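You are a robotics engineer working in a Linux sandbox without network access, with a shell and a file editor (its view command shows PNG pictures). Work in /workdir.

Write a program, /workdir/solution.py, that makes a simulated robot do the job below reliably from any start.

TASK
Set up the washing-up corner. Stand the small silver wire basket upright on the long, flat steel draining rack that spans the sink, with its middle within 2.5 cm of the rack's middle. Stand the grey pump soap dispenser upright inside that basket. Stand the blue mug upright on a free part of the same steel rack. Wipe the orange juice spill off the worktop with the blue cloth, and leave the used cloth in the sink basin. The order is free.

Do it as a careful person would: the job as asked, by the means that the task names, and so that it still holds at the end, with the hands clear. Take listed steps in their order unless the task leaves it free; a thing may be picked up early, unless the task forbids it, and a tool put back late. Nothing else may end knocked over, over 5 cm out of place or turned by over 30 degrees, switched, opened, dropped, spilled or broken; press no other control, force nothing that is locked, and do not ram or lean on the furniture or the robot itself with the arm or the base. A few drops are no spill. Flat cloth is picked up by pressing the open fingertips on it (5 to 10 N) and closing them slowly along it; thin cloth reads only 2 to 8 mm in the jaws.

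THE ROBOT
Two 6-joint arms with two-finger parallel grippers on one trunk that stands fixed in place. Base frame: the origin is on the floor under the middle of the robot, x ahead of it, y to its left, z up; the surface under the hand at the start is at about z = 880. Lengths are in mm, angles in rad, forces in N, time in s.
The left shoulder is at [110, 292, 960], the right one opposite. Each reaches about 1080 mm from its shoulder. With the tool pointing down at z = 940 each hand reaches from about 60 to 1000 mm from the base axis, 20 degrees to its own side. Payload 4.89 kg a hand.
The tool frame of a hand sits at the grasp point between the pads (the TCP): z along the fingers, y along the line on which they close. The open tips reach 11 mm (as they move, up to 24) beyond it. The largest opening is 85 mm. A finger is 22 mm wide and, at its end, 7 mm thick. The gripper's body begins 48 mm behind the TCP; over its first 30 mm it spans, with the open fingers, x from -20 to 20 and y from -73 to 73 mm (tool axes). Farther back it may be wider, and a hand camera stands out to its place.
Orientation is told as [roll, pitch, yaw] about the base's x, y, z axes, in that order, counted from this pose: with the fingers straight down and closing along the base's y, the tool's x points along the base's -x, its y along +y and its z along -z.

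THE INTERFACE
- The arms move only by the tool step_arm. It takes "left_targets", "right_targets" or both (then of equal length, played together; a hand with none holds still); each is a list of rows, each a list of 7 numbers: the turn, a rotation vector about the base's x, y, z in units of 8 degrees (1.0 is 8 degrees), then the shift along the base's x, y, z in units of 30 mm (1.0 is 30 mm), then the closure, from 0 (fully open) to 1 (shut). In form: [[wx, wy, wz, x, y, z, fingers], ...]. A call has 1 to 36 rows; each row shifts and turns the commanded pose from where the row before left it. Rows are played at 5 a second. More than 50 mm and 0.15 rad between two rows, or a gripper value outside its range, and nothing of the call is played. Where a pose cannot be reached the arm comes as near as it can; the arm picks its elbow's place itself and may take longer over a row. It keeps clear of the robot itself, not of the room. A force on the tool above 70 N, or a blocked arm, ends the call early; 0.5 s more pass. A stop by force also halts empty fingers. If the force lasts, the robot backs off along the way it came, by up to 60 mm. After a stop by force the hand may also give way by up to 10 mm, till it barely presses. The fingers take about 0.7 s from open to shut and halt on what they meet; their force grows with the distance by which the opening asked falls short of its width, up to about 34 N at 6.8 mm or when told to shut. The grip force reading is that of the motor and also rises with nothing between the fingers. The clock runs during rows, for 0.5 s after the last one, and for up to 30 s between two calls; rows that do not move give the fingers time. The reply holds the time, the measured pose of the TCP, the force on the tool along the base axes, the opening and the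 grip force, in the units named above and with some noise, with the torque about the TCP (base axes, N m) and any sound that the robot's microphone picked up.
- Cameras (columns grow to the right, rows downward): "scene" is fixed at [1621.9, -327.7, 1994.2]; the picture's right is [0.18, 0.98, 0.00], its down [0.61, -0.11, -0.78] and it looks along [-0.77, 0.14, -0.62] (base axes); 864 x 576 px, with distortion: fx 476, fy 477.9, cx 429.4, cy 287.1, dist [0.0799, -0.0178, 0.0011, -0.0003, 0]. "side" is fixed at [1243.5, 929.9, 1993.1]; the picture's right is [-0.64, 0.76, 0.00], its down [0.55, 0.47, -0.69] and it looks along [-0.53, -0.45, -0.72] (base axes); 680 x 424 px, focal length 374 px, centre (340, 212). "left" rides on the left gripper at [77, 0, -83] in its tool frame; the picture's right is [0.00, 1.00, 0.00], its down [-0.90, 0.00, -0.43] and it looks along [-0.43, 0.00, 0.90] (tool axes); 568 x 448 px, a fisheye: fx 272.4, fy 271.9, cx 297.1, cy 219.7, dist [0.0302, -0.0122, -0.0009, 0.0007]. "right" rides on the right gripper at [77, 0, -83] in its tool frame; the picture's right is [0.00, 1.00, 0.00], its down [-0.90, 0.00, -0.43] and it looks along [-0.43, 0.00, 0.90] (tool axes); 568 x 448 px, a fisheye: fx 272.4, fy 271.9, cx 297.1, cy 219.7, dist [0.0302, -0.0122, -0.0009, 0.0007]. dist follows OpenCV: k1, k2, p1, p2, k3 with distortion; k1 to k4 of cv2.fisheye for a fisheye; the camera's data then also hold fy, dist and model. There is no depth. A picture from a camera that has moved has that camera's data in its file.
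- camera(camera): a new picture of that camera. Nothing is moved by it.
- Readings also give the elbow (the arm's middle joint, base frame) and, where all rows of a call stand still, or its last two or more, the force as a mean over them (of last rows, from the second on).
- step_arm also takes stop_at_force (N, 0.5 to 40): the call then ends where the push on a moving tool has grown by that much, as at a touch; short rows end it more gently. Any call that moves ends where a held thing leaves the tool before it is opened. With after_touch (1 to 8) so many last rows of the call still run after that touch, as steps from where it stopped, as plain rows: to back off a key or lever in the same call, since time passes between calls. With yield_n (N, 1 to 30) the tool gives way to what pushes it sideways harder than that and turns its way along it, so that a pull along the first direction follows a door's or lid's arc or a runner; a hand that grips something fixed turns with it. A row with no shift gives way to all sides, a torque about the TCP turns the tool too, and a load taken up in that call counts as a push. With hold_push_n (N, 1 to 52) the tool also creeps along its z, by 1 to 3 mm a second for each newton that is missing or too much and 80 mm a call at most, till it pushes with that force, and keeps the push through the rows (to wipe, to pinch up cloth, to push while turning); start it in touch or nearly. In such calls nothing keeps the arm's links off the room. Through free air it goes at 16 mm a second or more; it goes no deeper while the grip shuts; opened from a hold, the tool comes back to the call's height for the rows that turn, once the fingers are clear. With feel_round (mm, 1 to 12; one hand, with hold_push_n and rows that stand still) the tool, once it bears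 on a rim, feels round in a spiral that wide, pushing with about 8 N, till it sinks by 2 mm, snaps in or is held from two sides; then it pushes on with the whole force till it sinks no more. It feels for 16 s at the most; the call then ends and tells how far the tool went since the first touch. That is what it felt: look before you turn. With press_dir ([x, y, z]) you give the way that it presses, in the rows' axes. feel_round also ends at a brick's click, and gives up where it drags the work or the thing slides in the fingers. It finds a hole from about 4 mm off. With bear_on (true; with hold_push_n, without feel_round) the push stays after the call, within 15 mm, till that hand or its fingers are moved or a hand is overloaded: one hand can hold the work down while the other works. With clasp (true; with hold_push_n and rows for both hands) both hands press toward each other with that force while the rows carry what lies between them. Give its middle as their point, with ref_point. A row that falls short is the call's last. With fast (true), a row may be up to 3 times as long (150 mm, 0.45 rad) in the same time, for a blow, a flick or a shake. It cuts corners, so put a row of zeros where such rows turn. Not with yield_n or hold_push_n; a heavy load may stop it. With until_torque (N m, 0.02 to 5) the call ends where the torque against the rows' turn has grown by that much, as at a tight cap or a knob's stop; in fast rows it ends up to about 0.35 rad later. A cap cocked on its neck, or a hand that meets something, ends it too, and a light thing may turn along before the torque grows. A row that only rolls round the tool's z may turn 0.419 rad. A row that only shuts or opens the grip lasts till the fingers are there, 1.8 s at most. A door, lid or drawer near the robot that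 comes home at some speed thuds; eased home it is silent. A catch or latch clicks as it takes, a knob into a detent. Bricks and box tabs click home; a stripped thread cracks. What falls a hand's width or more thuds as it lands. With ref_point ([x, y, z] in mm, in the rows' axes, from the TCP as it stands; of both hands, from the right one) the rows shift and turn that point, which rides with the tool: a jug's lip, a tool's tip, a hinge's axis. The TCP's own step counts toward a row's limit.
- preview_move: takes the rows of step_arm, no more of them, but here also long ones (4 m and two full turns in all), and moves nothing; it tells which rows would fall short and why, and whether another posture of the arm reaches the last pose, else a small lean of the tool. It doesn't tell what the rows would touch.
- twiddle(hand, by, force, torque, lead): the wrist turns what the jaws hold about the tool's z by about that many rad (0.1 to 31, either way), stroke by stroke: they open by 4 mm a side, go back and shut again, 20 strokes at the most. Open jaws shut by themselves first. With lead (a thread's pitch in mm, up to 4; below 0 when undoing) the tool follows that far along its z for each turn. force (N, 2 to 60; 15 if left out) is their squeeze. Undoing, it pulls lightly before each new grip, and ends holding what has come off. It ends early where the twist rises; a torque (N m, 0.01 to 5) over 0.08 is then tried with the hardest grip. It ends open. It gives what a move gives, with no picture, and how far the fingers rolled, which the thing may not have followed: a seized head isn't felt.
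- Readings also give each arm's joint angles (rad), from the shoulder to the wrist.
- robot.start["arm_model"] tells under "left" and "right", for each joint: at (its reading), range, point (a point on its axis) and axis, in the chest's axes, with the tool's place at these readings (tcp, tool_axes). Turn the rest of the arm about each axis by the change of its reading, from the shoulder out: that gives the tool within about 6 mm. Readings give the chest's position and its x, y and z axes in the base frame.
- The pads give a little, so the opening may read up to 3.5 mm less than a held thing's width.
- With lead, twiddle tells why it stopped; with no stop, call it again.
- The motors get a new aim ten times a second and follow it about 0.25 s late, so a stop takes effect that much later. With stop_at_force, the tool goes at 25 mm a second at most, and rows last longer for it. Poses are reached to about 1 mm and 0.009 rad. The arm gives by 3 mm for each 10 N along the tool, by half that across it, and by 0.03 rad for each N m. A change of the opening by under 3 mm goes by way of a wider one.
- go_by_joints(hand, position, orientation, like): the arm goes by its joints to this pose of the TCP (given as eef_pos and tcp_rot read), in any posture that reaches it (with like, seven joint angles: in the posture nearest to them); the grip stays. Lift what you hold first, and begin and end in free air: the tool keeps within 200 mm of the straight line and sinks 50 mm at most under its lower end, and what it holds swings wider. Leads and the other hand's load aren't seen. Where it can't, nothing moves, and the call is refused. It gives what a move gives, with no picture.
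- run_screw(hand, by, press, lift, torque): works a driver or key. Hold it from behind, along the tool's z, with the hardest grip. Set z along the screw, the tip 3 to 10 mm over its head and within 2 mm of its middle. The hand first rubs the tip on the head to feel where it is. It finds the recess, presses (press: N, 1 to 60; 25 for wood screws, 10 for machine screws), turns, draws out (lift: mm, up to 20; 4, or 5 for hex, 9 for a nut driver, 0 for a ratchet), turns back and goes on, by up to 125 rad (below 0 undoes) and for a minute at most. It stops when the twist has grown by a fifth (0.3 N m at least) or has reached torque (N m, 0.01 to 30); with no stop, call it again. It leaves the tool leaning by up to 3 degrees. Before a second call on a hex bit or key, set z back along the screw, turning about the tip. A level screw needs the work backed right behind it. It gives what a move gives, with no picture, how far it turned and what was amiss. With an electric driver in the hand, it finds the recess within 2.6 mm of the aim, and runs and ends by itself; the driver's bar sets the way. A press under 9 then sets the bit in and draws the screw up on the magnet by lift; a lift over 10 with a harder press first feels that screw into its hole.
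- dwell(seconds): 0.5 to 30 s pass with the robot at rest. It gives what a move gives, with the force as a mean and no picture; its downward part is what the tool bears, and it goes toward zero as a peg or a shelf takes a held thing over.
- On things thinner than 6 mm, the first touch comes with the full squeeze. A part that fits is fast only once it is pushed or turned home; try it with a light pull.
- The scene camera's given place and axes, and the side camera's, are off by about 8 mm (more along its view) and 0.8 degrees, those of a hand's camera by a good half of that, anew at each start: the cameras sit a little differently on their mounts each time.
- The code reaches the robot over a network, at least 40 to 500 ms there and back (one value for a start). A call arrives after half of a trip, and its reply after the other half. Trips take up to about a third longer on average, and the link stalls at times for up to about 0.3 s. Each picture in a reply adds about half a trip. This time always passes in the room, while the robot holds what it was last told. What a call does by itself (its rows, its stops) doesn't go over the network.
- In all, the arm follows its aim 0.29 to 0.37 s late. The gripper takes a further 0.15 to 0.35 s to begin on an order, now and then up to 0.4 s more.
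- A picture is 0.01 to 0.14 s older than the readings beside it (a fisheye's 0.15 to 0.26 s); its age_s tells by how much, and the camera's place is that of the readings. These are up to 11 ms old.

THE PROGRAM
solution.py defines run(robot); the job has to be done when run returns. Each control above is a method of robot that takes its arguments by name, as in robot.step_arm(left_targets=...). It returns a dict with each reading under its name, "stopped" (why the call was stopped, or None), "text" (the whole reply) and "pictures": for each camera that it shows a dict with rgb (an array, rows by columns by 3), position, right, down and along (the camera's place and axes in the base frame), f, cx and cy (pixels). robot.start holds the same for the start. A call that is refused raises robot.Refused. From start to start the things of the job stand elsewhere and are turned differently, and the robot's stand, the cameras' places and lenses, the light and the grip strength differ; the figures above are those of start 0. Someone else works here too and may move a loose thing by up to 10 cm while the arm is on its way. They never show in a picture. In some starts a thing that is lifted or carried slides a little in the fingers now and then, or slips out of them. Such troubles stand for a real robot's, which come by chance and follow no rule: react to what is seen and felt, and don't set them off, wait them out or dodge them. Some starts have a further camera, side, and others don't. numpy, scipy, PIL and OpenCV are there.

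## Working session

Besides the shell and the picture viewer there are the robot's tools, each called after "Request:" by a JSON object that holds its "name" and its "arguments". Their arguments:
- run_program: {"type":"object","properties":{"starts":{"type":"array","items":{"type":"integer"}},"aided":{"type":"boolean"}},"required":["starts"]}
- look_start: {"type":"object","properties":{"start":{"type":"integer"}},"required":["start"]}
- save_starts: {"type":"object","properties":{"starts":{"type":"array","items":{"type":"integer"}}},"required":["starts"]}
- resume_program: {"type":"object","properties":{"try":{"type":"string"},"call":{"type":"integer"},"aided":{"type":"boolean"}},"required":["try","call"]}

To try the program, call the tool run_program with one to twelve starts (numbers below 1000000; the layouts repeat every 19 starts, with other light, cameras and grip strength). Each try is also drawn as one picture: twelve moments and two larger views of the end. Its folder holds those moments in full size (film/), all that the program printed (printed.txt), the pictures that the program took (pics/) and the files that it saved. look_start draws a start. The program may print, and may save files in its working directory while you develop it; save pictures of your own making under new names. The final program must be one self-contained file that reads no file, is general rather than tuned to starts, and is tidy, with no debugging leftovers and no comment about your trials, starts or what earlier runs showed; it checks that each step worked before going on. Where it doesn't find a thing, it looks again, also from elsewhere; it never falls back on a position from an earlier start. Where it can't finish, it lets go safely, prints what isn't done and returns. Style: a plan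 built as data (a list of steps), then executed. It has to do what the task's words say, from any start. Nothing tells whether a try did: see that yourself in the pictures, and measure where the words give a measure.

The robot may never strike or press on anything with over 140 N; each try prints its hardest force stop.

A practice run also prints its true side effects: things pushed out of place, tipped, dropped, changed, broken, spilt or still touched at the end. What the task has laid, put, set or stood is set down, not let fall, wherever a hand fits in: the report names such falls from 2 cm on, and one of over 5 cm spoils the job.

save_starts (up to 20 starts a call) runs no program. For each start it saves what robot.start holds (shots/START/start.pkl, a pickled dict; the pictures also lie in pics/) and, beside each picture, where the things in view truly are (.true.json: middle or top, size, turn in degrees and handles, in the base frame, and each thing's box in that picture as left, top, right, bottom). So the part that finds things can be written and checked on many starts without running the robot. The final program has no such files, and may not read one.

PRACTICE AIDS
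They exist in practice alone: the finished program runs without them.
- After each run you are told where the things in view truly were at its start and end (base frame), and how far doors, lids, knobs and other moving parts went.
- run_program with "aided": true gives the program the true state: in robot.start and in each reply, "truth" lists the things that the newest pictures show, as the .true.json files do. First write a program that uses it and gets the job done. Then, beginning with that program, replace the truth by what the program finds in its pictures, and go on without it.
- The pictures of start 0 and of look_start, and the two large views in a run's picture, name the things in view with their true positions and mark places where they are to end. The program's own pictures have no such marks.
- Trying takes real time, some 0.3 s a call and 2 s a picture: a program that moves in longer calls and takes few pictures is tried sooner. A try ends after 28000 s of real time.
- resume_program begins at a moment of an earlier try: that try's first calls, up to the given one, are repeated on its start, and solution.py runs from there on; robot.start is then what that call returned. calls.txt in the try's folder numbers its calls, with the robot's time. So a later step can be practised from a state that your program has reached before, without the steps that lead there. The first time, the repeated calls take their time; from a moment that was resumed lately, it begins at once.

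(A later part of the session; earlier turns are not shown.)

View /workdir/dev/end_019.png

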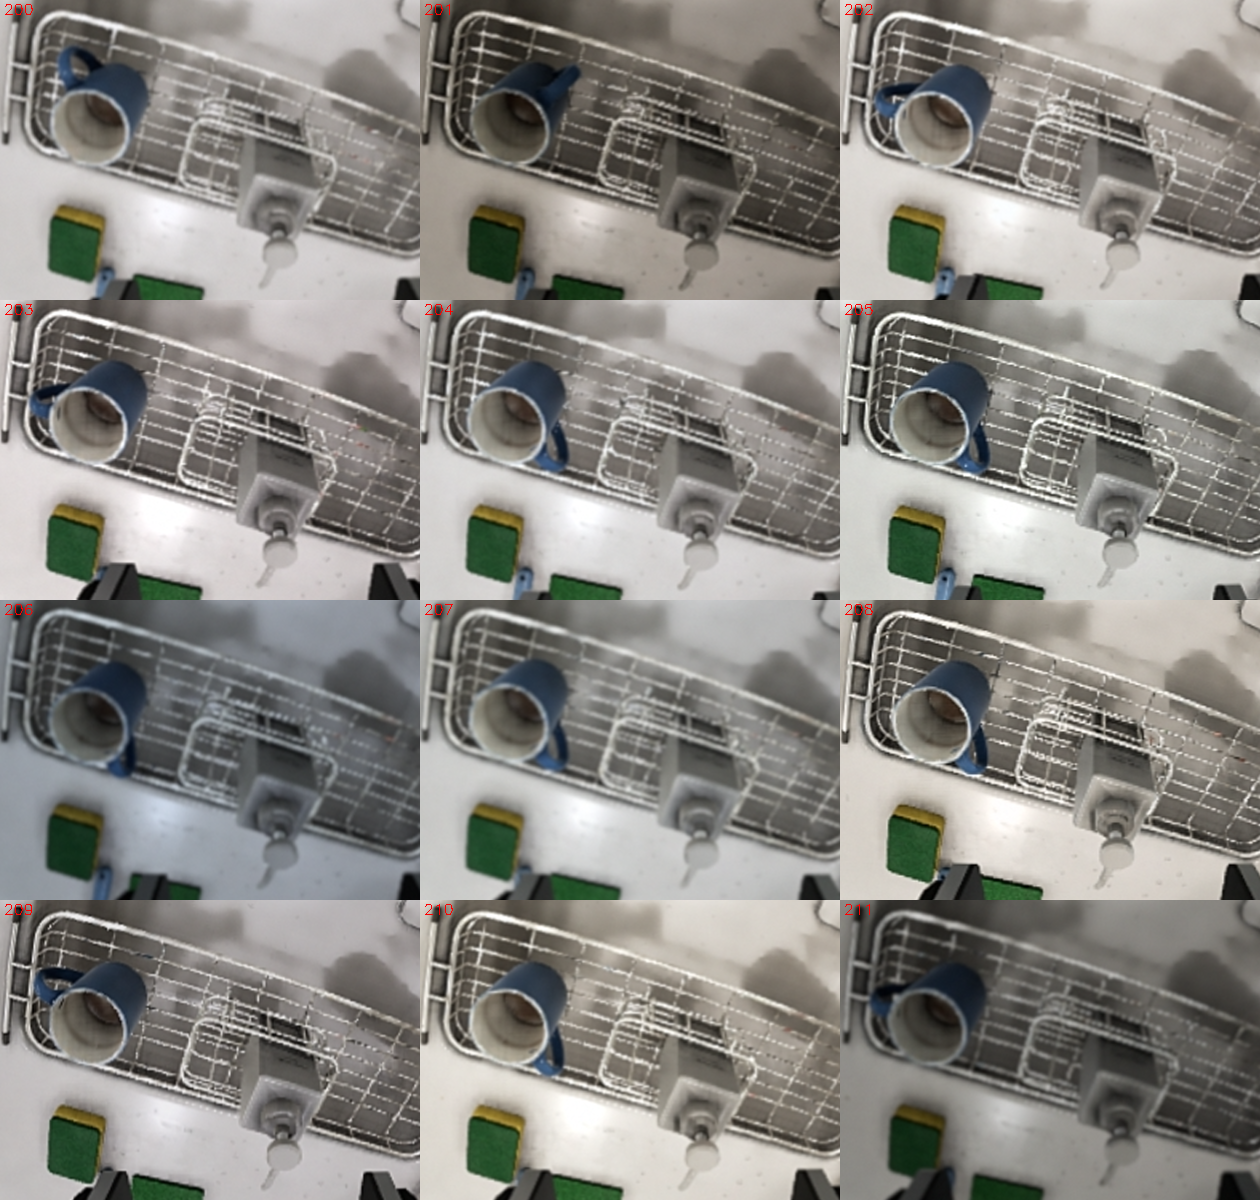

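Request:
{"name": "run_program", "arguments": {"starts": [212,213,214,215,216,217,218,219,220,221,222,223]}}

```text
start 212: the program ran to its end; ended at 388 s after 228 calls; force stops 0; side effects: none; picture: runs/020_start212/film.png
truly, at the start (base frame, mm): wire sponge basket top [448.0, 140.0, 884.0], turned -90.0 degrees; wire draining rack top [787.0, 545.0, 849.0], turned -90.0 degrees; soap dispenser middle [470.0, 20.0, 959.0], turned -90.0 degrees; mug middle [933.0, 376.0, 927.0], turned 180.0 degrees; dish cloth middle [549.0, -184.0, 896.0], its own corners [[512.0, -139.0, 881.0], [479.0, -215.0, 881.0], [621.0, -233.0, 881.0], [625.0, -63.0, 892.0]], 29% lying open; sink top [690.0, 880.0, 683.0], turned -90.0 degrees; soap pump middle [466.0, 20.0, 1073.0], slid to -0.0 (shut 0.0, open 12.0); pump collar middle [470.0, 20.0, 973.0], turned -90.0 degrees; sponge middle [610.0, 350.0, 896.0]; bottle brush middle [653.0, 150.0, 912.0], turned -90.0 degrees; dish brush middle [657.0, -180.0, 900.0], turned -91.0 degrees; side plate middle [790.0, 60.0, 890.0], turned -90.0 degrees; scouring pad middle [745.0, 245.0, 885.0], turned -86.0 degrees
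truly, at the end (base frame, mm): wire sponge basket top [820.0, 548.0, 854.0], turned 0.0 degrees; wire draining rack top [787.0, 545.0, 849.0], turned -90.0 degrees; soap dispenser middle [803.0, 549.0, 934.0], turned 1.0 degrees; mug middle [605.0, 552.0, 897.0], turned 160.0 degrees; dish cloth middle [674.0, 826.0, 702.0], its own corners [[636.0, 880.0, 685.0], [625.0, 822.0, 685.0], [714.0, 792.0, 684.0], [711.0, 830.0, 683.0]], 16% lying open; sink top [690.0, 880.0, 683.0], turned -90.0 degrees; soap pump middle [803.0, 545.0, 1048.0], slid to -0.0 (shut 0.0, open 12.0); pump collar middle [803.0, 549.0, 948.0], turned 1.0 degrees; outer shelf hook middle [937.0, 708.0, 1036.0], slid to 0.0 (shut 0.0, open -15.0); steel flask middle [967.0, 630.0, 1021.0], turned -89.0 degrees; inner shelf hook middle [937.0, 748.0, 1036.0], slid to 0.0 (shut 0.0, open -40.0); green spout cover middle [930.0, 846.0, 1057.0], turned to 175.9 degrees (shut 0.0, open 176.0); spout seal middle [978.0, 743.0, 1027.0], turned -90.0 degrees; sealing ring middle [985.0, 741.0, 1024.0], turned -90.0 degrees; tap spout middle [874.0, 934.0, 1063.0], turned to 0.0 degrees (shut 0.0, open -50.0); flask lid with green cover middle [989.0, 845.0, 1044.0], turned -91.0 degrees
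truly, parts that move: soap pump slides from 0 (shut) to 12 (open) mm: -0 at the start, -0 to -0 on the way, -0 at the end; yellow spout cover turns from 0 (shut) to 176 (open) degrees: -0 at the start, -0 to -0 on the way, -0 at the end; outer shelf hook slides from 0 (shut) to -15 (open) mm: 0 at the start, 0 to 0 on the way, 0 at the end; spray bottle trigger turns from 0 (shut) to 20 (open) degrees: -0 at the start, -0 to -0 on the way, -0 at the end; inner shelf hook slides from 0 (shut) to -40 (open) mm: 0 at the start, 0 to 0 on the way, 0 at the end; bottle holder slides from 0 (shut) to 350 (open) mm: 0.1 at the start, 0.1 to 0.1 on the way, 0.1 at the end; yellow cover release button slides from 0 (shut) to 3 (open) mm: -0 at the start, -0 to -0 on the way, -0 at the end; green spout cover turns from 0 (shut) to 176 (open) degrees: 175.9 at the start, 175.9 to 175.9 on the way, 175.9 at the end

start 213: the program ran to its end; ended at 476 s after 243 calls; force stops 0; side effects: none; picture: runs/020_start213/film.png
truly, at the start (base frame, mm): wire sponge basket top [435.0, 83.0, 884.0], turned -90.0 degrees; wire draining rack top [686.0, 495.0, 849.0], turned -90.0 degrees; soap dispenser middle [370.0, -30.0, 959.0], turned -90.0 degrees; mug middle [770.0, 252.0, 927.0], turned -90.0 degrees; dish cloth middle [449.0, -234.0, 896.0], its own corners [[412.0, -189.0, 881.0], [379.0, -265.0, 881.0], [521.0, -283.0, 881.0], [525.0, -113.0, 892.0]], 29% lying open; sink top [590.0, 830.0, 683.0], turned -90.0 degrees; soap pump middle [366.0, -30.0, 1073.0], slid to -0.0 (shut 0.0, open 12.0); pump collar middle [370.0, -30.0, 973.0], turned -90.0 degrees; sponge middle [510.0, 300.0, 896.0]; bottle brush middle [553.0, 100.0, 912.0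], turned -90.0 degrees; scouring pad middle [645.0, 195.0, 885.0], turned -86.0 degrees; dish brush middle [557.0, -230.0, 900.0], turned -91.0 degrees; steel flask middle [867.0, 580.0, 1021.0], turned -89.0 degrees; side plate middle [690.0, 10.0, 890.0], turned -90.0 degrees
truly, at the end (base frame, mm): wire sponge basket top [721.0, 499.0, 854.0], turned 1.0 degrees; wire draining rack top [687.0, 495.0, 849.0], turned -90.0 degrees; soap dispenser middle [704.0, 499.0, 934.0], turned 0.0 degrees; mug middle [534.0, 485.0, 897.0], turned -40.0 degrees; dish cloth middle [593.0, 792.0, 702.0], its own corners [[590.0, 826.0, 683.0], [564.0, 801.0, 694.0], [550.0, 692.0, 684.0], [646.0, 789.0, 684.0]], 20% lying open; sink top [590.0, 830.0, 683.0], turned -90.0 degrees; soap pump middle [704.0, 495.0, 1048.0], slid to -0.0 (shut 0.0, open 12.0); pump collar middle [704.0, 499.0, 948.0], turned 0.0 degrees; outer shelf hook middle [836.0, 658.0, 1036.0], slid to 0.0 (shut 0.0, open -15.0); steel flask middle [867.0, 580.0, 1021.0], turned -89.0 degrees; inner shelf hook middle [836.0, 698.0, 1036.0], slid to 0.0 (shut 0.0, open -40.0); green spout cover middle [830.0, 797.0, 1057.0], turned to 175.9 degrees (shut 0.0, open 176.0); spout seal middle [878.0, 693.0, 1027.0], turned -90.0 degrees; sealing ring middle [884.0, 691.0, 1024.0], turned -90.0 degrees; tap spout middle [773.0, 884.0, 1063.0], turned to 0.0 degrees (shut 0.0, open -50.0); flask lid with green cover middle [889.0, 796.0, 1044.0], turned -91.0 degrees
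truly, parts that move: soap pump slides from 0 (shut) to 12 (open) mm: -0 at the start, -0 to -0 on the way, -0 at the end; yellow spout cover turns from 0 (shut) to 176 (open) degrees: -0 at the start, -0 to -0 on the way, -0 at the end; outer shelf hook slides from 0 (shut) to -15 (open) mm: 0 at the start, 0 to 0 on the way, 0 at the end; inner shelf hook slides from 0 (shut) to -40 (open) mm: 0 at the start, 0 to 0 on the way, 0 at the end; bottle holder slides from 0 (shut) to 350 (open) mm: 0.1 at the start, 0.1 to 0.1 on the way, 0.1 at the end; spray bottle trigger turns from 0 (shut) to 20 (open) degrees: -0 at the start, -0 to -0 on the way, -0 at the end; yellow cover release button slides from 0 (shut) to 3 (open) mm: -0 at the start, -0 to -0 on the way, -0 at the end; green spout cover turns from 0 (shut) to 176 (open) degrees: 175.9 at the start, 175.9 to 175.9 on the way, 175.9 at the end
wipe the spill off with the cloth: stopped in row 11 (left hand): the held thing left the tool; the commanded pose is now the measured one
wipe the spill off with the cloth: the cloth is no longer where it was

start 214: the program ran to its end; ended at 416 s after 213 calls; force stops 0; side effects: none; picture: runs/020_start214/film.png
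truly, at the start (base frame, mm): wire sponge basket top [359.0, 76.0, 884.0], turned -90.0 degrees; wire draining rack top [687.0, 495.0, 849.0], turned -90.0 degrees; soap dispenser middle [370.0, -30.0, 959.0], turned -90.0 degrees; mug middle [720.0, 326.0, 927.0], turned -2.0 degrees; dish cloth middle [449.0, -234.0, 896.0], its own corners [[412.0, -189.0, 881.0], [379.0, -265.0, 881.0], [521.0, -283.0, 881.0], [525.0, -113.0, 892.0]], 29% lying open; sink top [590.0, 830.0, 683.0], turned -90.0 degrees; soap pump middle [366.0, -30.0, 1073.0], slid to -0.0 (shut 0.0, open 12.0); pump collar middle [370.0, -30.0, 973.0], turned -90.0 degrees; bottle brush middle [553.0, 100.0, 912.0], turned -90.0 degrees; side plate middle [690.0, 10.0, 890.0], turned -90.0 degrees; dish brush middle [557.0, -230.0, 900.0], turned -91.0 degrees; sponge middle [510.0, 300.0, 896.0]; scouring pad middle [645.0, 195.0, 885.0], turned -86.0 degrees; spray bottle trigger middle [879.0, 16.0, 1105.0], turned to -0.0 degrees (shut 0.0, open 20.0); steel flask middle [867.0, 580.0, 1021.0], turned -89.0 degrees; outer shelf hook middle [837.0, 658.0, 1036.0], slid to 0.0 (shut 0.0, open -15.0)
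truly, at the end (base frame, mm): wire sponge basket top [721.0, 497.0, 854.0], turned 0.0 degrees; wire draining rack top [687.0, 495.0, 849.0], turned -90.0 degrees; soap dispenser middle [704.0, 497.0, 934.0], turned 0.0 degrees; mug middle [528.0, 508.0, 897.0], turned 43.0 degrees; dish cloth middle [577.0, 786.0, 701.0], its own corners [[539.0, 848.0, 684.0], [528.0, 781.0, 685.0], [603.0, 729.0, 683.0], [616.0, 781.0, 683.0]], 17% lying open; sink top [590.0, 830.0, 683.0], turned -90.0 degrees; soap pump middle [704.0, 493.0, 1048.0], slid to -0.0 (shut 0.0, open 12.0); pump collar middle [704.0, 497.0, 948.0], turned 0.0 degrees; outer shelf hook middle [837.0, 658.0, 1036.0], slid to 0.0 (shut 0.0, open -15.0); steel flask middle [867.0, 580.0, 1021.0], turned -89.0 degrees; inner shelf hook middle [837.0, 698.0, 1036.0], slid to 0.0 (shut 0.0, open -40.0); green spout cover middle [830.0, 796.0, 1057.0], turned to 175.9 degrees (shut 0.0, open 176.0); spout seal middle [878.0, 693.0, 1027.0], turned -90.0 degrees; sealing ring middle [885.0, 691.0, 1024.0], turned -90.0 degrees; tap spout middle [774.0, 884.0, 1063.0], turned to 0.0 degrees (shut 0.0, open -50.0); flask lid with green cover middle [889.0, 795.0, 1044.0], turned -91.0 degrees
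truly, parts that move: soap pump slides from 0 (shut) to 12 (open) mm: -0 at the start, -0 to -0 on the way, -0 at the end; spray bottle trigger turns from 0 (shut) to 20 (open) degrees: -0 at the start, -0 to -0 on the way, -0 at the end; outer shelf hook slides from 0 (shut) to -15 (open) mm: 0 at the start, 0 to 0 on the way, 0 at the end; yellow cover release button slides from 0 (shut) to 3 (open) mm: -0 at the start, -0 to -0 on the way, -0 at the end; yellow spout cover turns from 0 (shut) to 176 (open) degrees: -0 at the start, -0 to -0 on the way, -0 at the end; inner shelf hook slides from 0 (shut) to -40 (open) mm: 0 at the start, 0 to 0 on the way, 0 at the end; green spout cover turns from 0 (shut) to 176 (open) degrees: 175.9 at the start, 175.9 to 175.9 on the way, 175.9 at the end; bottle holder slides from 0 (shut) to 350 (open) mm: 0.1 at the start, 0.1 to 0.1 on the way, 0.1 at the end

start 215: the program ran to its end; ended at 516 s after 233 calls; force stops 0; side effects: none; picture: runs/020_start215/film.png
truly, at the start (base frame, mm): wire sponge basket top [325.0, 126.0, 884.0], turned -90.0 degrees; wire draining rack top [687.0, 545.0, 849.0], turned -90.0 degrees; soap dispenser middle [370.0, 20.0, 959.0], turned -90.0 degrees; mug middle [770.0, 302.0, 927.0], turned -90.0 degrees; dish cloth middle [449.0, -184.0, 896.0], its own corners [[412.0, -139.0, 881.0], [379.0, -215.0, 881.0], [521.0, -233.0, 881.0], [525.0, -63.0, 892.0]], 29% lying open; sink top [590.0, 880.0, 683.0], turned -90.0 degrees; soap pump middle [366.0, 20.0, 1073.0], slid to -0.0 (shut 0.0, open 12.0); pump collar middle [370.0, 20.0, 973.0], turned -90.0 degrees; sponge middle [510.0, 350.0, 896.0]; bottle brush middle [553.0, 150.0, 912.0],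 turned -90.0 degrees; dish brush middle [557.0, -180.0, 900.0], turned -91.0 degrees; side plate middle [690.0, 60.0, 890.0], turned -90.0 degrees; scouring pad middle [645.0, 245.0, 885.0], turned -86.0 degrees; spray bottle trigger middle [879.0, 66.0, 1105.0], turned to -0.0 degrees (shut 0.0, open 20.0); yellow cover release button middle [844.0, 237.0, 1078.0], slid to -0.0 (shut 0.0, open 3.0); tumbler middle [692.0, -300.0, 950.0], turned -90.0 degrees
truly, at the end (base frame, mm): wire sponge basket top [720.0, 548.0, 854.0], turned 1.0 degrees; wire draining rack top [687.0, 545.0, 849.0], turned -90.0 degrees; soap dispenser middle [702.0, 548.0, 934.0], turned 1.0 degrees; mug middle [532.0, 534.0, 897.0], turned -45.0 degrees; dish cloth middle [580.0, 830.0, 702.0], its own corners [[541.0, 884.0, 684.0], [519.0, 816.0, 685.0], [607.0, 791.0, 683.0], [615.0, 845.0, 683.0]], 18% lying open; sink top [590.0, 880.0, 683.0], turned -90.0 degrees; soap pump middle [702.0, 544.0, 1048.0], slid to -0.0 (shut 0.0, open 12.0); pump collar middle [702.0, 548.0, 948.0], turned 1.0 degrees; outer shelf hook middle [837.0, 708.0, 1036.0], slid to 0.0 (shut 0.0, open -15.0); steel flask middle [867.0, 630.0, 1021.0], turned -89.0 degrees; inner shelf hook middle [837.0, 748.0, 1036.0], slid to 0.0 (shut 0.0, open -40.0); green spout cover middle [830.0, 846.0, 1057.0], turned to 175.9 degrees (shut 0.0, open 176.0); spout seal middle [878.0, 743.0, 1027.0], turned -90.0 degrees; sealing ring middle [885.0, 741.0, 1024.0], turned -90.0 degrees; tap spout middle [774.0, 934.0, 1063.0], turned to 0.0 degrees (shut 0.0, open -50.0); wire drying shelf top [905.0, 815.0, 1022.0], turned -90.0 degrees
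truly, parts that move: soap pump slides from 0 (shut) to 12 (open) mm: -0 at the start, -0 to -0 on the way, -0 at the end; spray bottle trigger turns from 0 (shut) to 20 (open) degrees: -0 at the start, -0 to -0 on the way, -0 at the end; yellow cover release button slides from 0 (shut) to 3 (open) mm: -0 at the start, -0 to -0 on the way, -0 at the end; yellow spout cover turns from 0 (shut) to 176 (open) degrees: -0 at the start, -0 to -0 on the way, -0 at the end; outer shelf hook slides from 0 (shut) to -15 (open) mm: 0 at the start, 0 to 0 on the way, 0 at the end; bottle holder slides from 0 (shut) to 350 (open) mm: 0.1 at the start, 0.1 to 0.1 on the way, 0.1 at the end; inner shelf hook slides from 0 (shut) to -40 (open) mm: 0 at the start, 0 to 0 on the way, 0 at the end; green spout cover turns from 0 (shut) to 176 (open) degrees: 175.9 at the start, 175.9 to 175.9 on the way, 175.9 at the end

start 216: the program ran to its end; ended at 422 s after 220 calls; force stops 0; side effects: none; picture: runs/020_start216/film.png
truly, at the start (base frame, mm): wire sponge basket top [458.0, 125.0, 884.0], turned -90.0 degrees; wire draining rack top [687.0, 545.0, 849.0], turned -90.0 degrees; soap dispenser middle [370.0, 20.0, 959.0], turned -90.0 degrees; mug middle [770.0, 302.0, 927.0], turned -90.0 degrees; dish cloth middle [449.0, -184.0, 896.0], its own corners [[412.0, -139.0, 881.0], [379.0, -215.0, 881.0], [521.0, -233.0, 881.0], [525.0, -63.0, 892.0]], 29% lying open; sink top [590.0, 880.0, 683.0], turned -90.0 degrees; soap pump middle [366.0, 20.0, 1073.0], slid to -0.0 (shut 0.0, open 12.0); pump collar middle [370.0, 20.0, 973.0], turned -90.0 degrees; bottle brush middle [553.0, 150.0, 912.0], turned -90.0 degrees; sponge middle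 [510.0, 350.0, 896.0]; side plate middle [690.0, 60.0, 890.0], turned -90.0 degrees; dish brush middle [557.0, -180.0, 900.0], turned -91.0 degrees; steel flask middle [867.0, 630.0, 1021.0], turned -89.0 degrees; outer shelf hook middle [837.0, 708.0, 1036.0], slid to 0.0 (shut 0.0, open -15.0); scouring pad middle [645.0, 245.0, 885.0], turned -86.0 degrees; yellow cover release button middle [844.0, 237.0, 1078.0], slid to -0.0 (shut 0.0, open 3.0)
truly, at the end (base frame, mm): wire sponge basket top [722.0, 549.0, 854.0], turned 0.0 degrees; wire draining rack top [687.0, 545.0, 849.0], turned -90.0 degrees; soap dispenser middle [706.0, 550.0, 934.0], turned 0.0 degrees; mug middle [535.0, 535.0, 897.0], turned -38.0 degrees; dish cloth middle [570.0, 829.0, 702.0], its own corners [[525.0, 891.0, 685.0], [525.0, 833.0, 687.0], [637.0, 794.0, 687.0], [621.0, 837.0, 683.0]], 16% lying open; sink top [590.0, 880.0, 683.0], turned -90.0 degrees; soap pump middle [706.0, 546.0, 1048.0], slid to -0.0 (shut 0.0, open 12.0); pump collar middle [706.0, 550.0, 948.0], turned 0.0 degrees; outer shelf hook middle [837.0, 708.0, 1036.0], slid to 0.0 (shut 0.0, open -15.0); steel flask middle [867.0, 630.0, 1021.0], turned -89.0 degrees; inner shelf hook middle [837.0, 748.0, 1036.0], slid to 0.0 (shut 0.0, open -40.0); green spout cover middle [830.0, 846.0, 1057.0], turned to 175.9 degrees (shut 0.0, open 176.0); spout seal middle [878.0, 743.0, 1027.0], turned -90.0 degrees; sealing ring middle [885.0, 741.0, 1024.0], turned -90.0 degrees; tap spout middle [774.0, 934.0, 1063.0], turned to 0.0 degrees (shut 0.0, open -50.0); flask lid with green cover middle [889.0, 845.0, 1044.0], turned -91.0 degrees
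truly, parts that move: soap pump slides from 0 (shut) to 12 (open) mm: -0 at the start, -0 to -0 on the way, -0 at the end; outer shelf hook slides from 0 (shut) to -15 (open) mm: 0 at the start, 0 to 0 on the way, 0 at the end; yellow cover release button slides from 0 (shut) to 3 (open) mm: -0 at the start, -0 to -0 on the way, -0 at the end; inner shelf hook slides from 0 (shut) to -40 (open) mm: 0 at the start, 0 to 0 on the way, 0 at the end; yellow spout cover turns from 0 (shut) to 176 (open) degrees: -0 at the start, -0 to -0 on the way, -0 at the end; bottle holder slides from 0 (shut) to 350 (open) mm: 0.1 at the start, 0.1 to 0.1 on the way, 0.1 at the end; spray bottle trigger turns from 0 (shut) to 20 (open) degrees: -0 at the start, -0 to -0 on the way, -0 at the end; green spout cover turns from 0 (shut) to 176 (open) degrees: 175.9 at the start, 175.9 to 175.9 on the way, 175.9 at the end

start 217: the program ran to its end; ended at 419 s after 222 calls; force stops 0; side effects: none; picture: runs/020_start217/film.png
truly, at the start (base frame, mm): wire sponge basket top [345.0, 121.0, 884.0], turned -90.0 degrees; wire draining rack top [687.0, 545.0, 849.0], turned -90.0 degrees; soap dispenser middle [370.0, 20.0, 959.0], turned -90.0 degrees; mug middle [841.0, 364.0, 927.0], turned -171.0 degrees; dish cloth middle [449.0, -184.0, 896.0], its own corners [[412.0, -139.0, 881.0], [379.0, -215.0, 881.0], [521.0, -233.0, 881.0], [525.0, -63.0, 892.0]], 29% lying open; sink top [590.0, 880.0, 683.0], turned -90.0 degrees; soap pump middle [366.0, 20.0, 1073.0], slid to -0.0 (shut 0.0, open 12.0); pump collar middle [370.0, 20.0, 973.0], turned -90.0 degrees; sponge middle [510.0, 350.0, 896.0]; steel flask middle [867.0, 630.0, 1021.0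], turned -89.0 degrees; scouring pad middle [645.0, 245.0, 885.0], turned -86.0 degrees; outer shelf hook middle [837.0, 708.0, 1036.0], slid to 0.0 (shut 0.0, open -15.0); dish brush middle [557.0, -180.0, 900.0], turned -91.0 degrees; bottle brush middle [553.0, 150.0, 912.0], turned -90.0 degrees; yellow cover release button middle [844.0, 237.0, 1078.0], slid to -0.0 (shut 0.0, open 3.0); inner shelf hook middle [837.0, 748.0, 1036.0], slid to 0.0 (shut 0.0, open -40.0)
truly, at the end (base frame, mm): wire sponge basket top [722.0, 548.0, 854.0], turned 0.0 degrees; wire draining rack top [687.0, 545.0, 849.0], turned -90.0 degrees; soap dispenser middle [706.0, 548.0, 934.0], turned 0.0 degrees; mug middle [509.0, 530.0, 897.0], turned -130.0 degrees; dish cloth middle [568.0, 828.0, 704.0], its own corners [[495.0, 869.0, 685.0], [516.0, 822.0, 686.0], [604.0, 799.0, 686.0], [604.0, 836.0, 683.0]], 16% lying open; sink top [590.0, 880.0, 683.0], turned -90.0 degrees; soap pump middle [706.0, 544.0, 1048.0], slid to -0.0 (shut 0.0, open 12.0); pump collar middle [706.0, 548.0, 948.0], turned 0.0 degrees; outer shelf hook middle [837.0, 708.0, 1036.0], slid to 0.0 (shut 0.0, open -15.0); steel flask middle [867.0, 630.0, 1021.0], turned -89.0 degrees; inner shelf hook middle [837.0, 748.0, 1036.0], slid to 0.0 (shut 0.0, open -40.0); green spout cover middle [830.0, 846.0, 1057.0], turned to 175.9 degrees (shut 0.0, open 176.0); spout seal middle [878.0, 743.0, 1027.0], turned -90.0 degrees; sealing ring middle [885.0, 741.0, 1024.0], turned -90.0 degrees; tap spout middle [774.0, 934.0, 1063.0], turned to 0.0 degrees (shut 0.0, open -50.0); flask lid with green cover middle [889.0, 845.0, 1044.0], turned -91.0 degrees
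truly, parts that move: soap pump slides from 0 (shut) to 12 (open) mm: -0 at the start, -0 to -0 on the way, -0 at the end; outer shelf hook slides from 0 (shut) to -15 (open) mm: 0 at the start, 0 to 0 on the way, 0 at the end; yellow cover release button slides from 0 (shut) to 3 (open) mm: -0 at the start, -0 to -0 on the way, -0 at the end; inner shelf hook slides from 0 (shut) to -40 (open) mm: 0 at the start, 0 to 0 on the way, 0 at the end; yellow spout cover turns from 0 (shut) to 176 (open) degrees: -0 at the start, -0 to -0 on the way, -0 at the end; bottle holder slides from 0 (shut) to 350 (open) mm: 0.1 at the start, 0.1 to 0.1 on the way, 0.1 at the end; spray bottle trigger turns from 0 (shut) to 20 (open) degrees: -0 at the start, -0 to -0 on the way, -0 at the end; green spout cover turns from 0 (shut) to 176 (open) degrees: 175.9 at the start, 175.9 to 175.9 on the way, 175.9 at the end

start 218: the program ran to its end; ended at 462 s after 218 calls; force stops 0; side effects: none; picture: runs/020_start218/film.png
truly, at the start (base frame, mm): wire sponge basket top [320.0, 108.0, 884.0], turned -90.0 degrees; wire draining rack top [686.0, 545.0, 849.0], turned -90.0 degrees; soap dispenser middle [370.0, 20.0, 959.0], turned -90.0 degrees; mug middle [770.0, 302.0, 927.0], turned -90.0 degrees; dish cloth middle [449.0, -184.0, 896.0], its own corners [[412.0, -139.0, 881.0], [379.0, -215.0, 881.0], [521.0, -233.0, 881.0], [525.0, -63.0, 892.0]], 29% lying open; sink top [590.0, 880.0, 683.0], turned -90.0 degrees; soap pump middle [366.0, 20.0, 1073.0], slid to -0.0 (shut 0.0, open 12.0); pump collar middle [370.0, 20.0, 973.0], turned -90.0 degrees; dish brush middle [557.0, -180.0, 900.0], turned -91.0 degrees; sponge middle [510.0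, 350.0, 896.0]; bottle brush middle [553.0, 150.0, 912.0], turned -90.0 degrees; side plate middle [690.0, 60.0, 890.0], turned -90.0 degrees; steel flask middle [867.0, 630.0, 1021.0], turned -89.0 degrees; outer shelf hook middle [836.0, 708.0, 1036.0], slid to 0.0 (shut 0.0, open -15.0); scouring pad middle [645.0, 245.0, 885.0], turned -86.0 degrees; tumbler middle [692.0, -300.0, 950.0], turned -90.0 degrees
truly, at the end (base frame, mm): wire sponge basket top [722.0, 547.0, 854.0], turned 0.0 degrees; wire draining rack top [687.0, 545.0, 849.0], turned -90.0 degrees; soap dispenser middle [708.0, 548.0, 934.0], turned -2.0 degrees; mug middle [534.0, 536.0, 897.0], turned -41.0 degrees; dish cloth middle [575.0, 828.0, 703.0], its own corners [[512.0, 875.0, 685.0], [522.0, 819.0, 685.0], [614.0, 791.0, 683.0], [610.0, 833.0, 683.0]], 17% lying open; sink top [590.0, 880.0, 683.0], turned -90.0 degrees; soap pump middle [708.0, 544.0, 1048.0], slid to -0.0 (shut 0.0, open 12.0); pump collar middle [708.0, 548.0, 948.0], turned -2.0 degrees; outer shelf hook middle [836.0, 708.0, 1036.0], slid to 0.0 (shut 0.0, open -15.0); steel flask middle [867.0, 630.0, 1021.0], turned -89.0 degrees; inner shelf hook middle [836.0, 748.0, 1036.0], slid to 0.0 (shut 0.0, open -40.0); green spout cover middle [830.0, 847.0, 1057.0], turned to 175.9 degrees (shut 0.0, open 176.0); spout seal middle [878.0, 743.0, 1027.0], turned -90.0 degrees; sealing ring middle [884.0, 741.0, 1024.0], turned -90.0 degrees; tap spout middle [773.0, 934.0, 1063.0], turned to 0.0 degrees (shut 0.0, open -50.0); flask lid with green cover middle [889.0, 846.0, 1044.0], turned -91.0 degrees
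truly, parts that move: soap pump slides from 0 (shut) to 12 (open) mm: -0 at the start, -0 to -0 on the way, -0 at the end; outer shelf hook slides from 0 (shut) to -15 (open) mm: 0 at the start, 0 to 0 on the way, 0 at the end; yellow cover release button slides from 0 (shut) to 3 (open) mm: -0 at the start, -0 to -0 on the way, -0 at the end; inner shelf hook slides from 0 (shut) to -40 (open) mm: 0 at the start, 0 to 0 on the way, 0 at the end; yellow spout cover turns from 0 (shut) to 176 (open) degrees: -0 at the start, -0 to -0 on the way, -0 at the end; bottle holder slides from 0 (shut) to 350 (open) mm: 0.1 at the start, 0.1 to 0.1 on the way, 0.1 at the end; spray bottle trigger turns from 0 (shut) to 20 (open) degrees: -0 at the start, -0 to -0 on the way, -0 at the end; green spout cover turns from 0 (shut) to 176 (open) degrees: 175.9 at the start, 175.9 to 175.9 on the way, 175.9 at the end

start 219: the program ran to its end; ended at 401 s after 215 calls; force stops 0; side effects: none; picture: runs/020_start219/film.png
truly, at the start (base frame, mm): wire sponge basket top [460.0, 93.0, 884.0], turned -90.0 degrees; wire draining rack top [686.0, 545.0, 849.0], turned -90.0 degrees; soap dispenser middle [370.0, 20.0, 959.0], turned -90.0 degrees; mug middle [762.0, 268.0, 927.0], turned 100.0 degrees; dish cloth middle [449.0, -184.0, 896.0], its own corners [[412.0, -139.0, 881.0], [379.0, -215.0, 881.0], [521.0, -233.0, 881.0], [525.0, -63.0, 892.0]], 29% lying open; sink top [590.0, 880.0, 683.0], turned -90.0 degrees; soap pump middle [366.0, 20.0, 1073.0], slid to -0.0 (shut 0.0, open 12.0); pump collar middle [370.0, 20.0, 973.0], turned -90.0 degrees; dish brush middle [557.0, -180.0, 900.0], turned -91.0 degrees; sponge middle [510.0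, 350.0, 896.0]; bottle brush middle [553.0, 150.0, 912.0], turned -90.0 degrees; side plate middle [690.0, 60.0, 890.0], turned -90.0 degrees; scouring pad middle [645.0, 245.0, 885.0], turned -86.0 degrees; tumbler middle [692.0, -300.0, 950.0], turned -90.0 degrees; dish rack middle [775.0, -260.0, 943.0], turned -90.0 degrees; yellow cover release button middle [844.0, 237.0, 1078.0], slid to -0.0 (shut 0.0, open 3.0)
truly, at the end (base frame, mm): wire sponge basket top [720.0, 548.0, 854.0], turned 0.0 degrees; wire draining rack top [687.0, 545.0, 849.0], turned -90.0 degrees; soap dispenser middle [703.0, 547.0, 934.0], turned -1.0 degrees; mug middle [510.0, 559.0, 897.0], turned 129.0 degrees; dish cloth middle [574.0, 828.0, 702.0], its own corners [[525.0, 888.0, 685.0], [532.0, 830.0, 687.0], [633.0, 816.0, 693.0], [623.0, 831.0, 683.0]], 17% lying open; sink top [590.0, 880.0, 683.0], turned -90.0 degrees; soap pump middle [703.0, 543.0, 1048.0], slid to -0.0 (shut 0.0, open 12.0); pump collar middle [703.0, 547.0, 948.0], turned -1.0 degrees; outer shelf hook middle [836.0, 708.0, 1036.0], slid to 0.0 (shut 0.0, open -15.0); steel flask middle [867.0, 630.0, 1021.0], turned -89.0 degrees; inner shelf hook middle [836.0, 748.0, 1036.0], slid to 0.0 (shut 0.0, open -40.0); green spout cover middle [830.0, 847.0, 1057.0], turned to 175.9 degrees (shut 0.0, open 176.0); spout seal middle [878.0, 743.0, 1027.0], turned -90.0 degrees; sealing ring middle [884.0, 741.0, 1024.0], turned -90.0 degrees; tap spout middle [773.0, 934.0, 1063.0], turned to 0.0 degrees (shut 0.0, open -50.0); flask lid with green cover middle [889.0, 846.0, 1044.0], turned -91.0 degrees
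truly, parts that move: soap pump slides from 0 (shut) to 12 (open) mm: -0 at the start, -0 to -0 on the way, -0 at the end; yellow cover release button slides from 0 (shut) to 3 (open) mm: -0 at the start, -0 to -0 on the way, -0 at the end; spray bottle trigger turns from 0 (shut) to 20 (open) degrees: -0 at the start, -0 to -0 on the way, -0 at the end; yellow spout cover turns from 0 (shut) to 176 (open) degrees: -0 at the start, -0 to -0 on the way, -0 at the end; outer shelf hook slides from 0 (shut) to -15 (open) mm: 0 at the start, 0 to 0 on the way, 0 at the end; bottle holder slides from 0 (shut) to 350 (open) mm: 0.1 at the start, 0.1 to 0.1 on the way, 0.1 at the end; inner shelf hook slides from 0 (shut) to -40 (open) mm: 0 at the start, 0 to 0 on the way, 0 at the end; green spout cover turns from 0 (shut) to 176 (open) degrees: 175.9 at the start, 175.9 to 175.9 on the way, 175.9 at the end

start 220: the program ran to its end; ended at 396 s after 216 calls; force stops 0; side effects: none; picture: runs/020_start220/film.png
truly, at the start (base frame, mm): wire sponge basket top [403.0, 133.0, 884.0], turned -90.0 degrees; wire draining rack top [687.0, 545.0, 849.0], turned -90.0 degrees; soap dispenser middle [370.0, 20.0, 959.0], turned -90.0 degrees; mug middle [826.0, 383.0, 927.0], turned 4.0 degrees; dish cloth middle [449.0, -184.0, 896.0], its own corners [[412.0, -139.0, 881.0], [379.0, -215.0, 881.0], [521.0, -233.0, 881.0], [525.0, -63.0, 892.0]], 29% lying open; sink top [590.0, 880.0, 683.0], turned -90.0 degrees; soap pump middle [366.0, 20.0, 1073.0], slid to -0.0 (shut 0.0, open 12.0); pump collar middle [370.0, 20.0, 973.0], turned -90.0 degrees; sponge middle [510.0, 350.0, 896.0]; bottle brush middle [553.0, 150.0, 912.0], turned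 -90.0 degrees; dish brush middle [557.0, -180.0, 900.0], turned -91.0 degrees; side plate middle [690.0, 60.0, 890.0], turned -90.0 degrees
truly, at the end (base frame, mm): wire sponge basket top [722.0, 547.0, 854.0], turned 0.0 degrees; wire draining rack top [687.0, 545.0, 849.0], turned -90.0 degrees; soap dispenser middle [706.0, 548.0, 934.0], turned 0.0 degrees; mug middle [535.0, 536.0, 897.0], turned -40.0 degrees; dish cloth middle [575.0, 830.0, 703.0], its own corners [[513.0, 879.0, 685.0], [525.0, 825.0, 686.0], [607.0, 791.0, 689.0], [615.0, 838.0, 683.0]], 17% lying open; sink top [590.0, 880.0, 683.0], turned -90.0 degrees; soap pump middle [706.0, 544.0, 1048.0], slid to -0.0 (shut 0.0, open 12.0); pump collar middle [706.0, 548.0, 948.0], turned 0.0 degrees; outer shelf hook middle [837.0, 708.0, 1036.0], slid to 0.0 (shut 0.0, open -15.0); steel flask middle [867.0, 630.0, 1021.0], turned -89.0 degrees; inner shelf hook middle [837.0, 748.0, 1036.0], slid to 0.0 (shut 0.0, open -40.0); green spout cover middle [830.0, 846.0, 1057.0], turned to 175.9 degrees (shut 0.0, open 176.0); spout seal middle [878.0, 743.0, 1027.0], turned -90.0 degrees; sealing ring middle [885.0, 741.0, 1024.0], turned -90.0 degrees; tap spout middle [774.0, 934.0, 1063.0], turned to 0.0 degrees (shut 0.0, open -50.0); flask lid with green cover middle [889.0, 845.0, 1044.0], turned -91.0 degrees
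truly, parts that move: soap pump slides from 0 (shut) to 12 (open) mm: -0 at the start, -0 to -0 on the way, -0 at the end; yellow spout cover turns from 0 (shut) to 176 (open) degrees: -0 at the start, -0 to -0 on the way, -0 at the end; outer shelf hook slides from 0 (shut) to -15 (open) mm: 0 at the start, 0 to 0 on the way, 0 at the end; bottle holder slides from 0 (shut) to 350 (open) mm: 0.1 at the start, 0.1 to 0.1 on the way, 0.1 at the end; inner shelf hook slides from 0 (shut) to -40 (open) mm: 0 at the start, 0 to 0 on the way, 0 at the end; spray bottle trigger turns from 0 (shut) to 20 (open) degrees: -0 at the start, -0 to -0 on the way, -0 at the end; yellow cover release button slides from 0 (shut) to 3 (open) mm: -0 at the start, -0 to -0 on the way, -0 at the end; green spout cover turns from 0 (shut) to 176 (open) degrees: 175.9 at the start, 175.9 to 175.9 on the way, 175.9 at the end

start 221: the program ran to its end; ended at 407 s after 218 calls; force stops 0; side effects: none; picture: runs/020_start221/film.png
truly, at the start (base frame, mm): wire sponge basket top [354.0, 123.0, 884.0], turned -90.0 degrees; wire draining rack top [687.0, 545.0, 849.0], turned -90.0 degrees; soap dispenser middle [370.0, 20.0, 959.0], turned -90.0 degrees; mug middle [836.0, 379.0, 927.0], turned -138.0 degrees; dish cloth middle [449.0, -184.0, 896.0], its own corners [[412.0, -139.0, 881.0], [379.0, -215.0, 881.0], [521.0, -233.0, 881.0], [525.0, -63.0, 892.0]], 29% lying open; sink top [590.0, 880.0, 683.0], turned -90.0 degrees; soap pump middle [366.0, 20.0, 1073.0], slid to -0.0 (shut 0.0, open 12.0); pump collar middle [370.0, 20.0, 973.0], turned -90.0 degrees; sponge middle [510.0, 350.0, 896.0]; bottle brush middle [553.0, 150.0, 912.0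], turned -90.0 degrees; scouring pad middle [645.0, 245.0, 885.0], turned -86.0 degrees; dish brush middle [557.0, -180.0, 900.0], turned -91.0 degrees; side plate middle [690.0, 60.0, 890.0], turned -90.0 degrees; yellow spout cover middle [878.0, 249.0, 1097.0], turned to -0.0 degrees (shut 0.0, open 176.0)
truly, at the end (base frame, mm): wire sponge basket top [720.0, 548.0, 854.0], turned 0.0 degrees; wire draining rack top [687.0, 545.0, 849.0], turned -90.0 degrees; soap dispenser middle [703.0, 548.0, 934.0], turned 0.0 degrees; mug middle [504.0, 546.0, 897.0], turned 177.0 degrees; dish cloth middle [570.0, 831.0, 704.0], its own corners [[508.0, 874.0, 685.0], [519.0, 827.0, 685.0], [622.0, 805.0, 686.0], [614.0, 836.0, 683.0]], 17% lying open; sink top [590.0, 880.0, 683.0], turned -90.0 degrees; soap pump middle [703.0, 544.0, 1048.0], slid to -0.0 (shut 0.0, open 12.0); pump collar middle [703.0, 548.0, 948.0], turned 0.0 degrees; outer shelf hook middle [837.0, 708.0, 1036.0], slid to 0.0 (shut 0.0, open -15.0); steel flask middle [867.0, 630.0, 1021.0], turned -89.0 degrees; inner shelf hook middle [837.0, 748.0, 1036.0], slid to 0.0 (shut 0.0, open -40.0); green spout cover middle [830.0, 846.0, 1057.0], turned to 175.9 degrees (shut 0.0, open 176.0); spout seal middle [878.0, 743.0, 1027.0], turned -90.0 degrees; sealing ring middle [885.0, 741.0, 1024.0], turned -90.0 degrees; tap spout middle [774.0, 934.0, 1063.0], turned to 0.0 degrees (shut 0.0, open -50.0); flask lid with green cover middle [889.0, 845.0, 1044.0], turned -91.0 degrees
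truly, parts that move: soap pump slides from 0 (shut) to 12 (open) mm: -0 at the start, -0 to -0 on the way, -0 at the end; yellow spout cover turns from 0 (shut) to 176 (open) degrees: -0 at the start, -0 to -0 on the way, -0 at the end; yellow cover release button slides from 0 (shut) to 3 (open) mm: -0 at the start, -0 to -0 on the way, -0 at the end; outer shelf hook slides from 0 (shut) to -15 (open) mm: 0 at the start, 0 to 0 on the way, 0 at the end; inner shelf hook slides from 0 (shut) to -40 (open) mm: 0 at the start, 0 to 0 on the way, 0 at the end; bottle holder slides from 0 (shut) to 350 (open) mm: 0.1 at the start, 0.1 to 0.1 on the way, 0.1 at the end; spray bottle trigger turns from 0 (shut) to 20 (open) degrees: -0 at the start, -0 to -0 on the way, -0 at the end; green spout cover turns from 0 (shut) to 176 (open) degrees: 175.9 at the start, 175.9 to 175.9 on the way, 175.9 at the end

start 222: the program ran to its end; ended at 443 s after 216 calls; force stops 0; side effects: none; picture: runs/020_start222/film.png
truly, at the start (base frame, mm): wire sponge basket top [459.0, 8.0, 884.0], turned -90.0 degrees; wire draining rack top [686.0, 545.0, 849.0], turned -90.0 degrees; soap dispenser middle [370.0, 20.0, 959.0], turned -90.0 degrees; mug middle [768.0, 369.0, 927.0], turned 84.0 degrees; dish cloth middle [449.0, -184.0, 896.0], its own corners [[412.0, -139.0, 881.0], [379.0, -215.0, 881.0], [521.0, -233.0, 881.0], [525.0, -63.0, 892.0]], 29% lying open; sink top [590.0, 880.0, 683.0], turned -90.0 degrees; soap pump middle [366.0, 20.0, 1073.0], slid to -0.0 (shut 0.0, open 12.0); pump collar middle [370.0, 20.0, 973.0], turned -90.0 degrees; sponge middle [510.0, 350.0, 896.0]; dish brush middle [557.0, -180.0, 900.0], turned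 -91.0 degrees; steel flask middle [867.0, 630.0, 1021.0], turned -89.0 degrees; outer shelf hook middle [836.0, 708.0, 1036.0], slid to 0.0 (shut 0.0, open -15.0); bottle brush middle [553.0, 150.0, 912.0], turned -90.0 degrees; inner shelf hook middle [836.0, 748.0, 1036.0], slid to 0.0 (shut 0.0, open -40.0); side plate middle [690.0, 60.0, 890.0], turned -90.0 degrees; scouring pad middle [645.0, 245.0, 885.0], turned -86.0 degrees
truly, at the end (base frame, mm): wire sponge basket top [720.0, 547.0, 854.0], turned -1.0 degrees; wire draining rack top [687.0, 545.0, 849.0], turned -90.0 degrees; soap dispenser middle [706.0, 547.0, 934.0], turned -1.0 degrees; mug middle [504.0, 544.0, 897.0], turned -177.0 degrees; dish cloth middle [567.0, 823.0, 703.0], its own corners [[492.0, 874.0, 685.0], [521.0, 811.0, 685.0], [593.0, 787.0, 683.0], [618.0, 831.0, 683.0]], 16% lying open; sink top [590.0, 880.0, 683.0], turned -90.0 degrees; soap pump middle [706.0, 543.0, 1048.0], slid to -0.0 (shut 0.0, open 12.0); pump collar middle [706.0, 547.0, 948.0], turned -1.0 degrees; outer shelf hook middle [836.0, 708.0, 1036.0], slid to 0.0 (shut 0.0, open -15.0); steel flask middle [867.0, 630.0, 1021.0], turned -89.0 degrees; inner shelf hook middle [836.0, 748.0, 1036.0], slid to 0.0 (shut 0.0, open -40.0); green spout cover middle [830.0, 847.0, 1057.0], turned to 175.9 degrees (shut 0.0, open 176.0); spout seal middle [878.0, 743.0, 1027.0], turned -90.0 degrees; sealing ring middle [884.0, 741.0, 1024.0], turned -90.0 degrees; tap spout middle [773.0, 934.0, 1063.0], turned to 0.0 degrees (shut 0.0, open -50.0); flask lid with green cover middle [889.0, 846.0, 1044.0], turned -91.0 degrees
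truly, parts that move: soap pump slides from 0 (shut) to 12 (open) mm: -0 at the start, -0 to -0 on the way, -0 at the end; outer shelf hook slides from 0 (shut) to -15 (open) mm: 0 at the start, 0 to 0 on the way, 0 at the end; inner shelf hook slides from 0 (shut) to -40 (open) mm: 0 at the start, 0 to 0 on the way, 0 at the end; bottle holder slides from 0 (shut) to 350 (open) mm: 0.1 at the start, 0.1 to 0.1 on the way, 0.1 at the end; yellow cover release button slides from 0 (shut) to 3 (open) mm: -0 at the start, -0 to -0 on the way, -0 at the end; yellow spout cover turns from 0 (shut) to 176 (open) degrees: -0 at the start, -0 to -0 on the way, -0 at the end; spray bottle trigger turns from 0 (shut) to 20 (open) degrees: -0 at the start, -0 to -0 on the way, -0 at the end; green spout cover turns from 0 (shut) to 176 (open) degrees: 175.9 at the start, 175.9 to 175.9 on the way, 175.9 at the end

start 223: the program ran to its end; ended at 487 s after 218 calls; force stops 0; side effects: none; picture: runs/020_start223/film.png
truly, at the start (base frame, mm): wire sponge basket top [410.0, 76.0, 884.0], turned -90.0 degrees; wire draining rack top [687.0, 495.0, 849.0], turned -90.0 degrees; soap dispenser middle [370.0, -30.0, 959.0], turned -90.0 degrees; mug middle [809.0, 341.0, 927.0], turned -8.0 degrees; dish cloth middle [449.0, -234.0, 896.0], its own corners [[412.0, -189.0, 881.0], [379.0, -265.0, 881.0], [521.0, -283.0, 881.0], [525.0, -113.0, 892.0]], 29% lying open; sink top [590.0, 830.0, 683.0], turned -90.0 degrees; soap pump middle [366.0, -30.0, 1073.0], slid to -0.0 (shut 0.0, open 12.0); pump collar middle [370.0, -30.0, 973.0], turned -90.0 degrees; sponge middle [510.0, 300.0, 896.0]; bottle brush middle [553.0, 100.0, 912.0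], turned -90.0 degrees; scouring pad middle [645.0, 195.0, 885.0], turned -86.0 degrees; dish brush middle [557.0, -230.0, 900.0], turned -91.0 degrees; side plate middle [690.0, 10.0, 890.0], turned -90.0 degrees; yellow cover release button middle [844.0, 187.0, 1078.0], slid to -0.0 (shut 0.0, open 3.0)
truly, at the end (base frame, mm): wire sponge basket top [721.0, 498.0, 854.0], turned 0.0 degrees; wire draining rack top [687.0, 495.0, 849.0], turned -90.0 degrees; soap dispenser middle [705.0, 499.0, 934.0], turned -1.0 degrees; mug middle [533.0, 486.0, 897.0], turned -38.0 degrees; dish cloth middle [576.0, 783.0, 702.0], its own corners [[511.0, 840.0, 685.0], [526.0, 781.0, 685.0], [631.0, 762.0, 683.0], [605.0, 778.0, 684.0]], 16% lying open; sink top [590.0, 830.0, 683.0], turned -90.0 degrees; soap pump middle [705.0, 494.0, 1048.0], slid to -0.0 (shut 0.0, open 12.0); pump collar middle [705.0, 499.0, 948.0], turned -1.0 degrees; outer shelf hook middle [837.0, 658.0, 1036.0], slid to 0.0 (shut 0.0, open -15.0); steel flask middle [867.0, 580.0, 1021.0], turned -89.0 degrees; inner shelf hook middle [837.0, 698.0, 1036.0], slid to 0.0 (shut 0.0, open -40.0); green spout cover middle [830.0, 796.0, 1057.0], turned to 175.9 degrees (shut 0.0, open 176.0); spout seal middle [878.0, 693.0, 1027.0], turned -90.0 degrees; sealing ring middle [885.0, 691.0, 1024.0], turned -90.0 degrees; tap spout middle [774.0, 884.0, 1063.0], turned to 0.0 degrees (shut 0.0, open -50.0); flask lid with green cover middle [889.0, 795.0, 1044.0], turned -91.0 degrees
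truly, parts that move: soap pump slides from 0 (shut) to 12 (open) mm: -0 at the start, -0 to -0 on the way, -0 at the end; yellow cover release button slides from 0 (shut) to 3 (open) mm: -0 at the start, -0 to -0 on the way, -0 at the end; yellow spout cover turns from 0 (shut) to 176 (open) degrees: -0 at the start, -0 to -0 on the way, -0 at the end; outer shelf hook slides from 0 (shut) to -15 (open) mm: 0 at the start, 0 to 0 on the way, 0 at the end; inner shelf hook slides from 0 (shut) to -40 (open) mm: 0 at the start, 0 to 0 on the way, 0 at the end; bottle holder slides from 0 (shut) to 350 (open) mm: 0.1 at the start, 0.1 to 0.1 on the way, 0.1 at the end; spray bottle trigger turns from 0 (shut) to 20 (open) degrees: -0 at the start, -0 to -0 on the way, -0 at the end; green spout cover turns from 0 (shut) to 176 (open) degrees: 175.9 at the start, 175.9 to 175.9 on the way, 175.9 at the end
```

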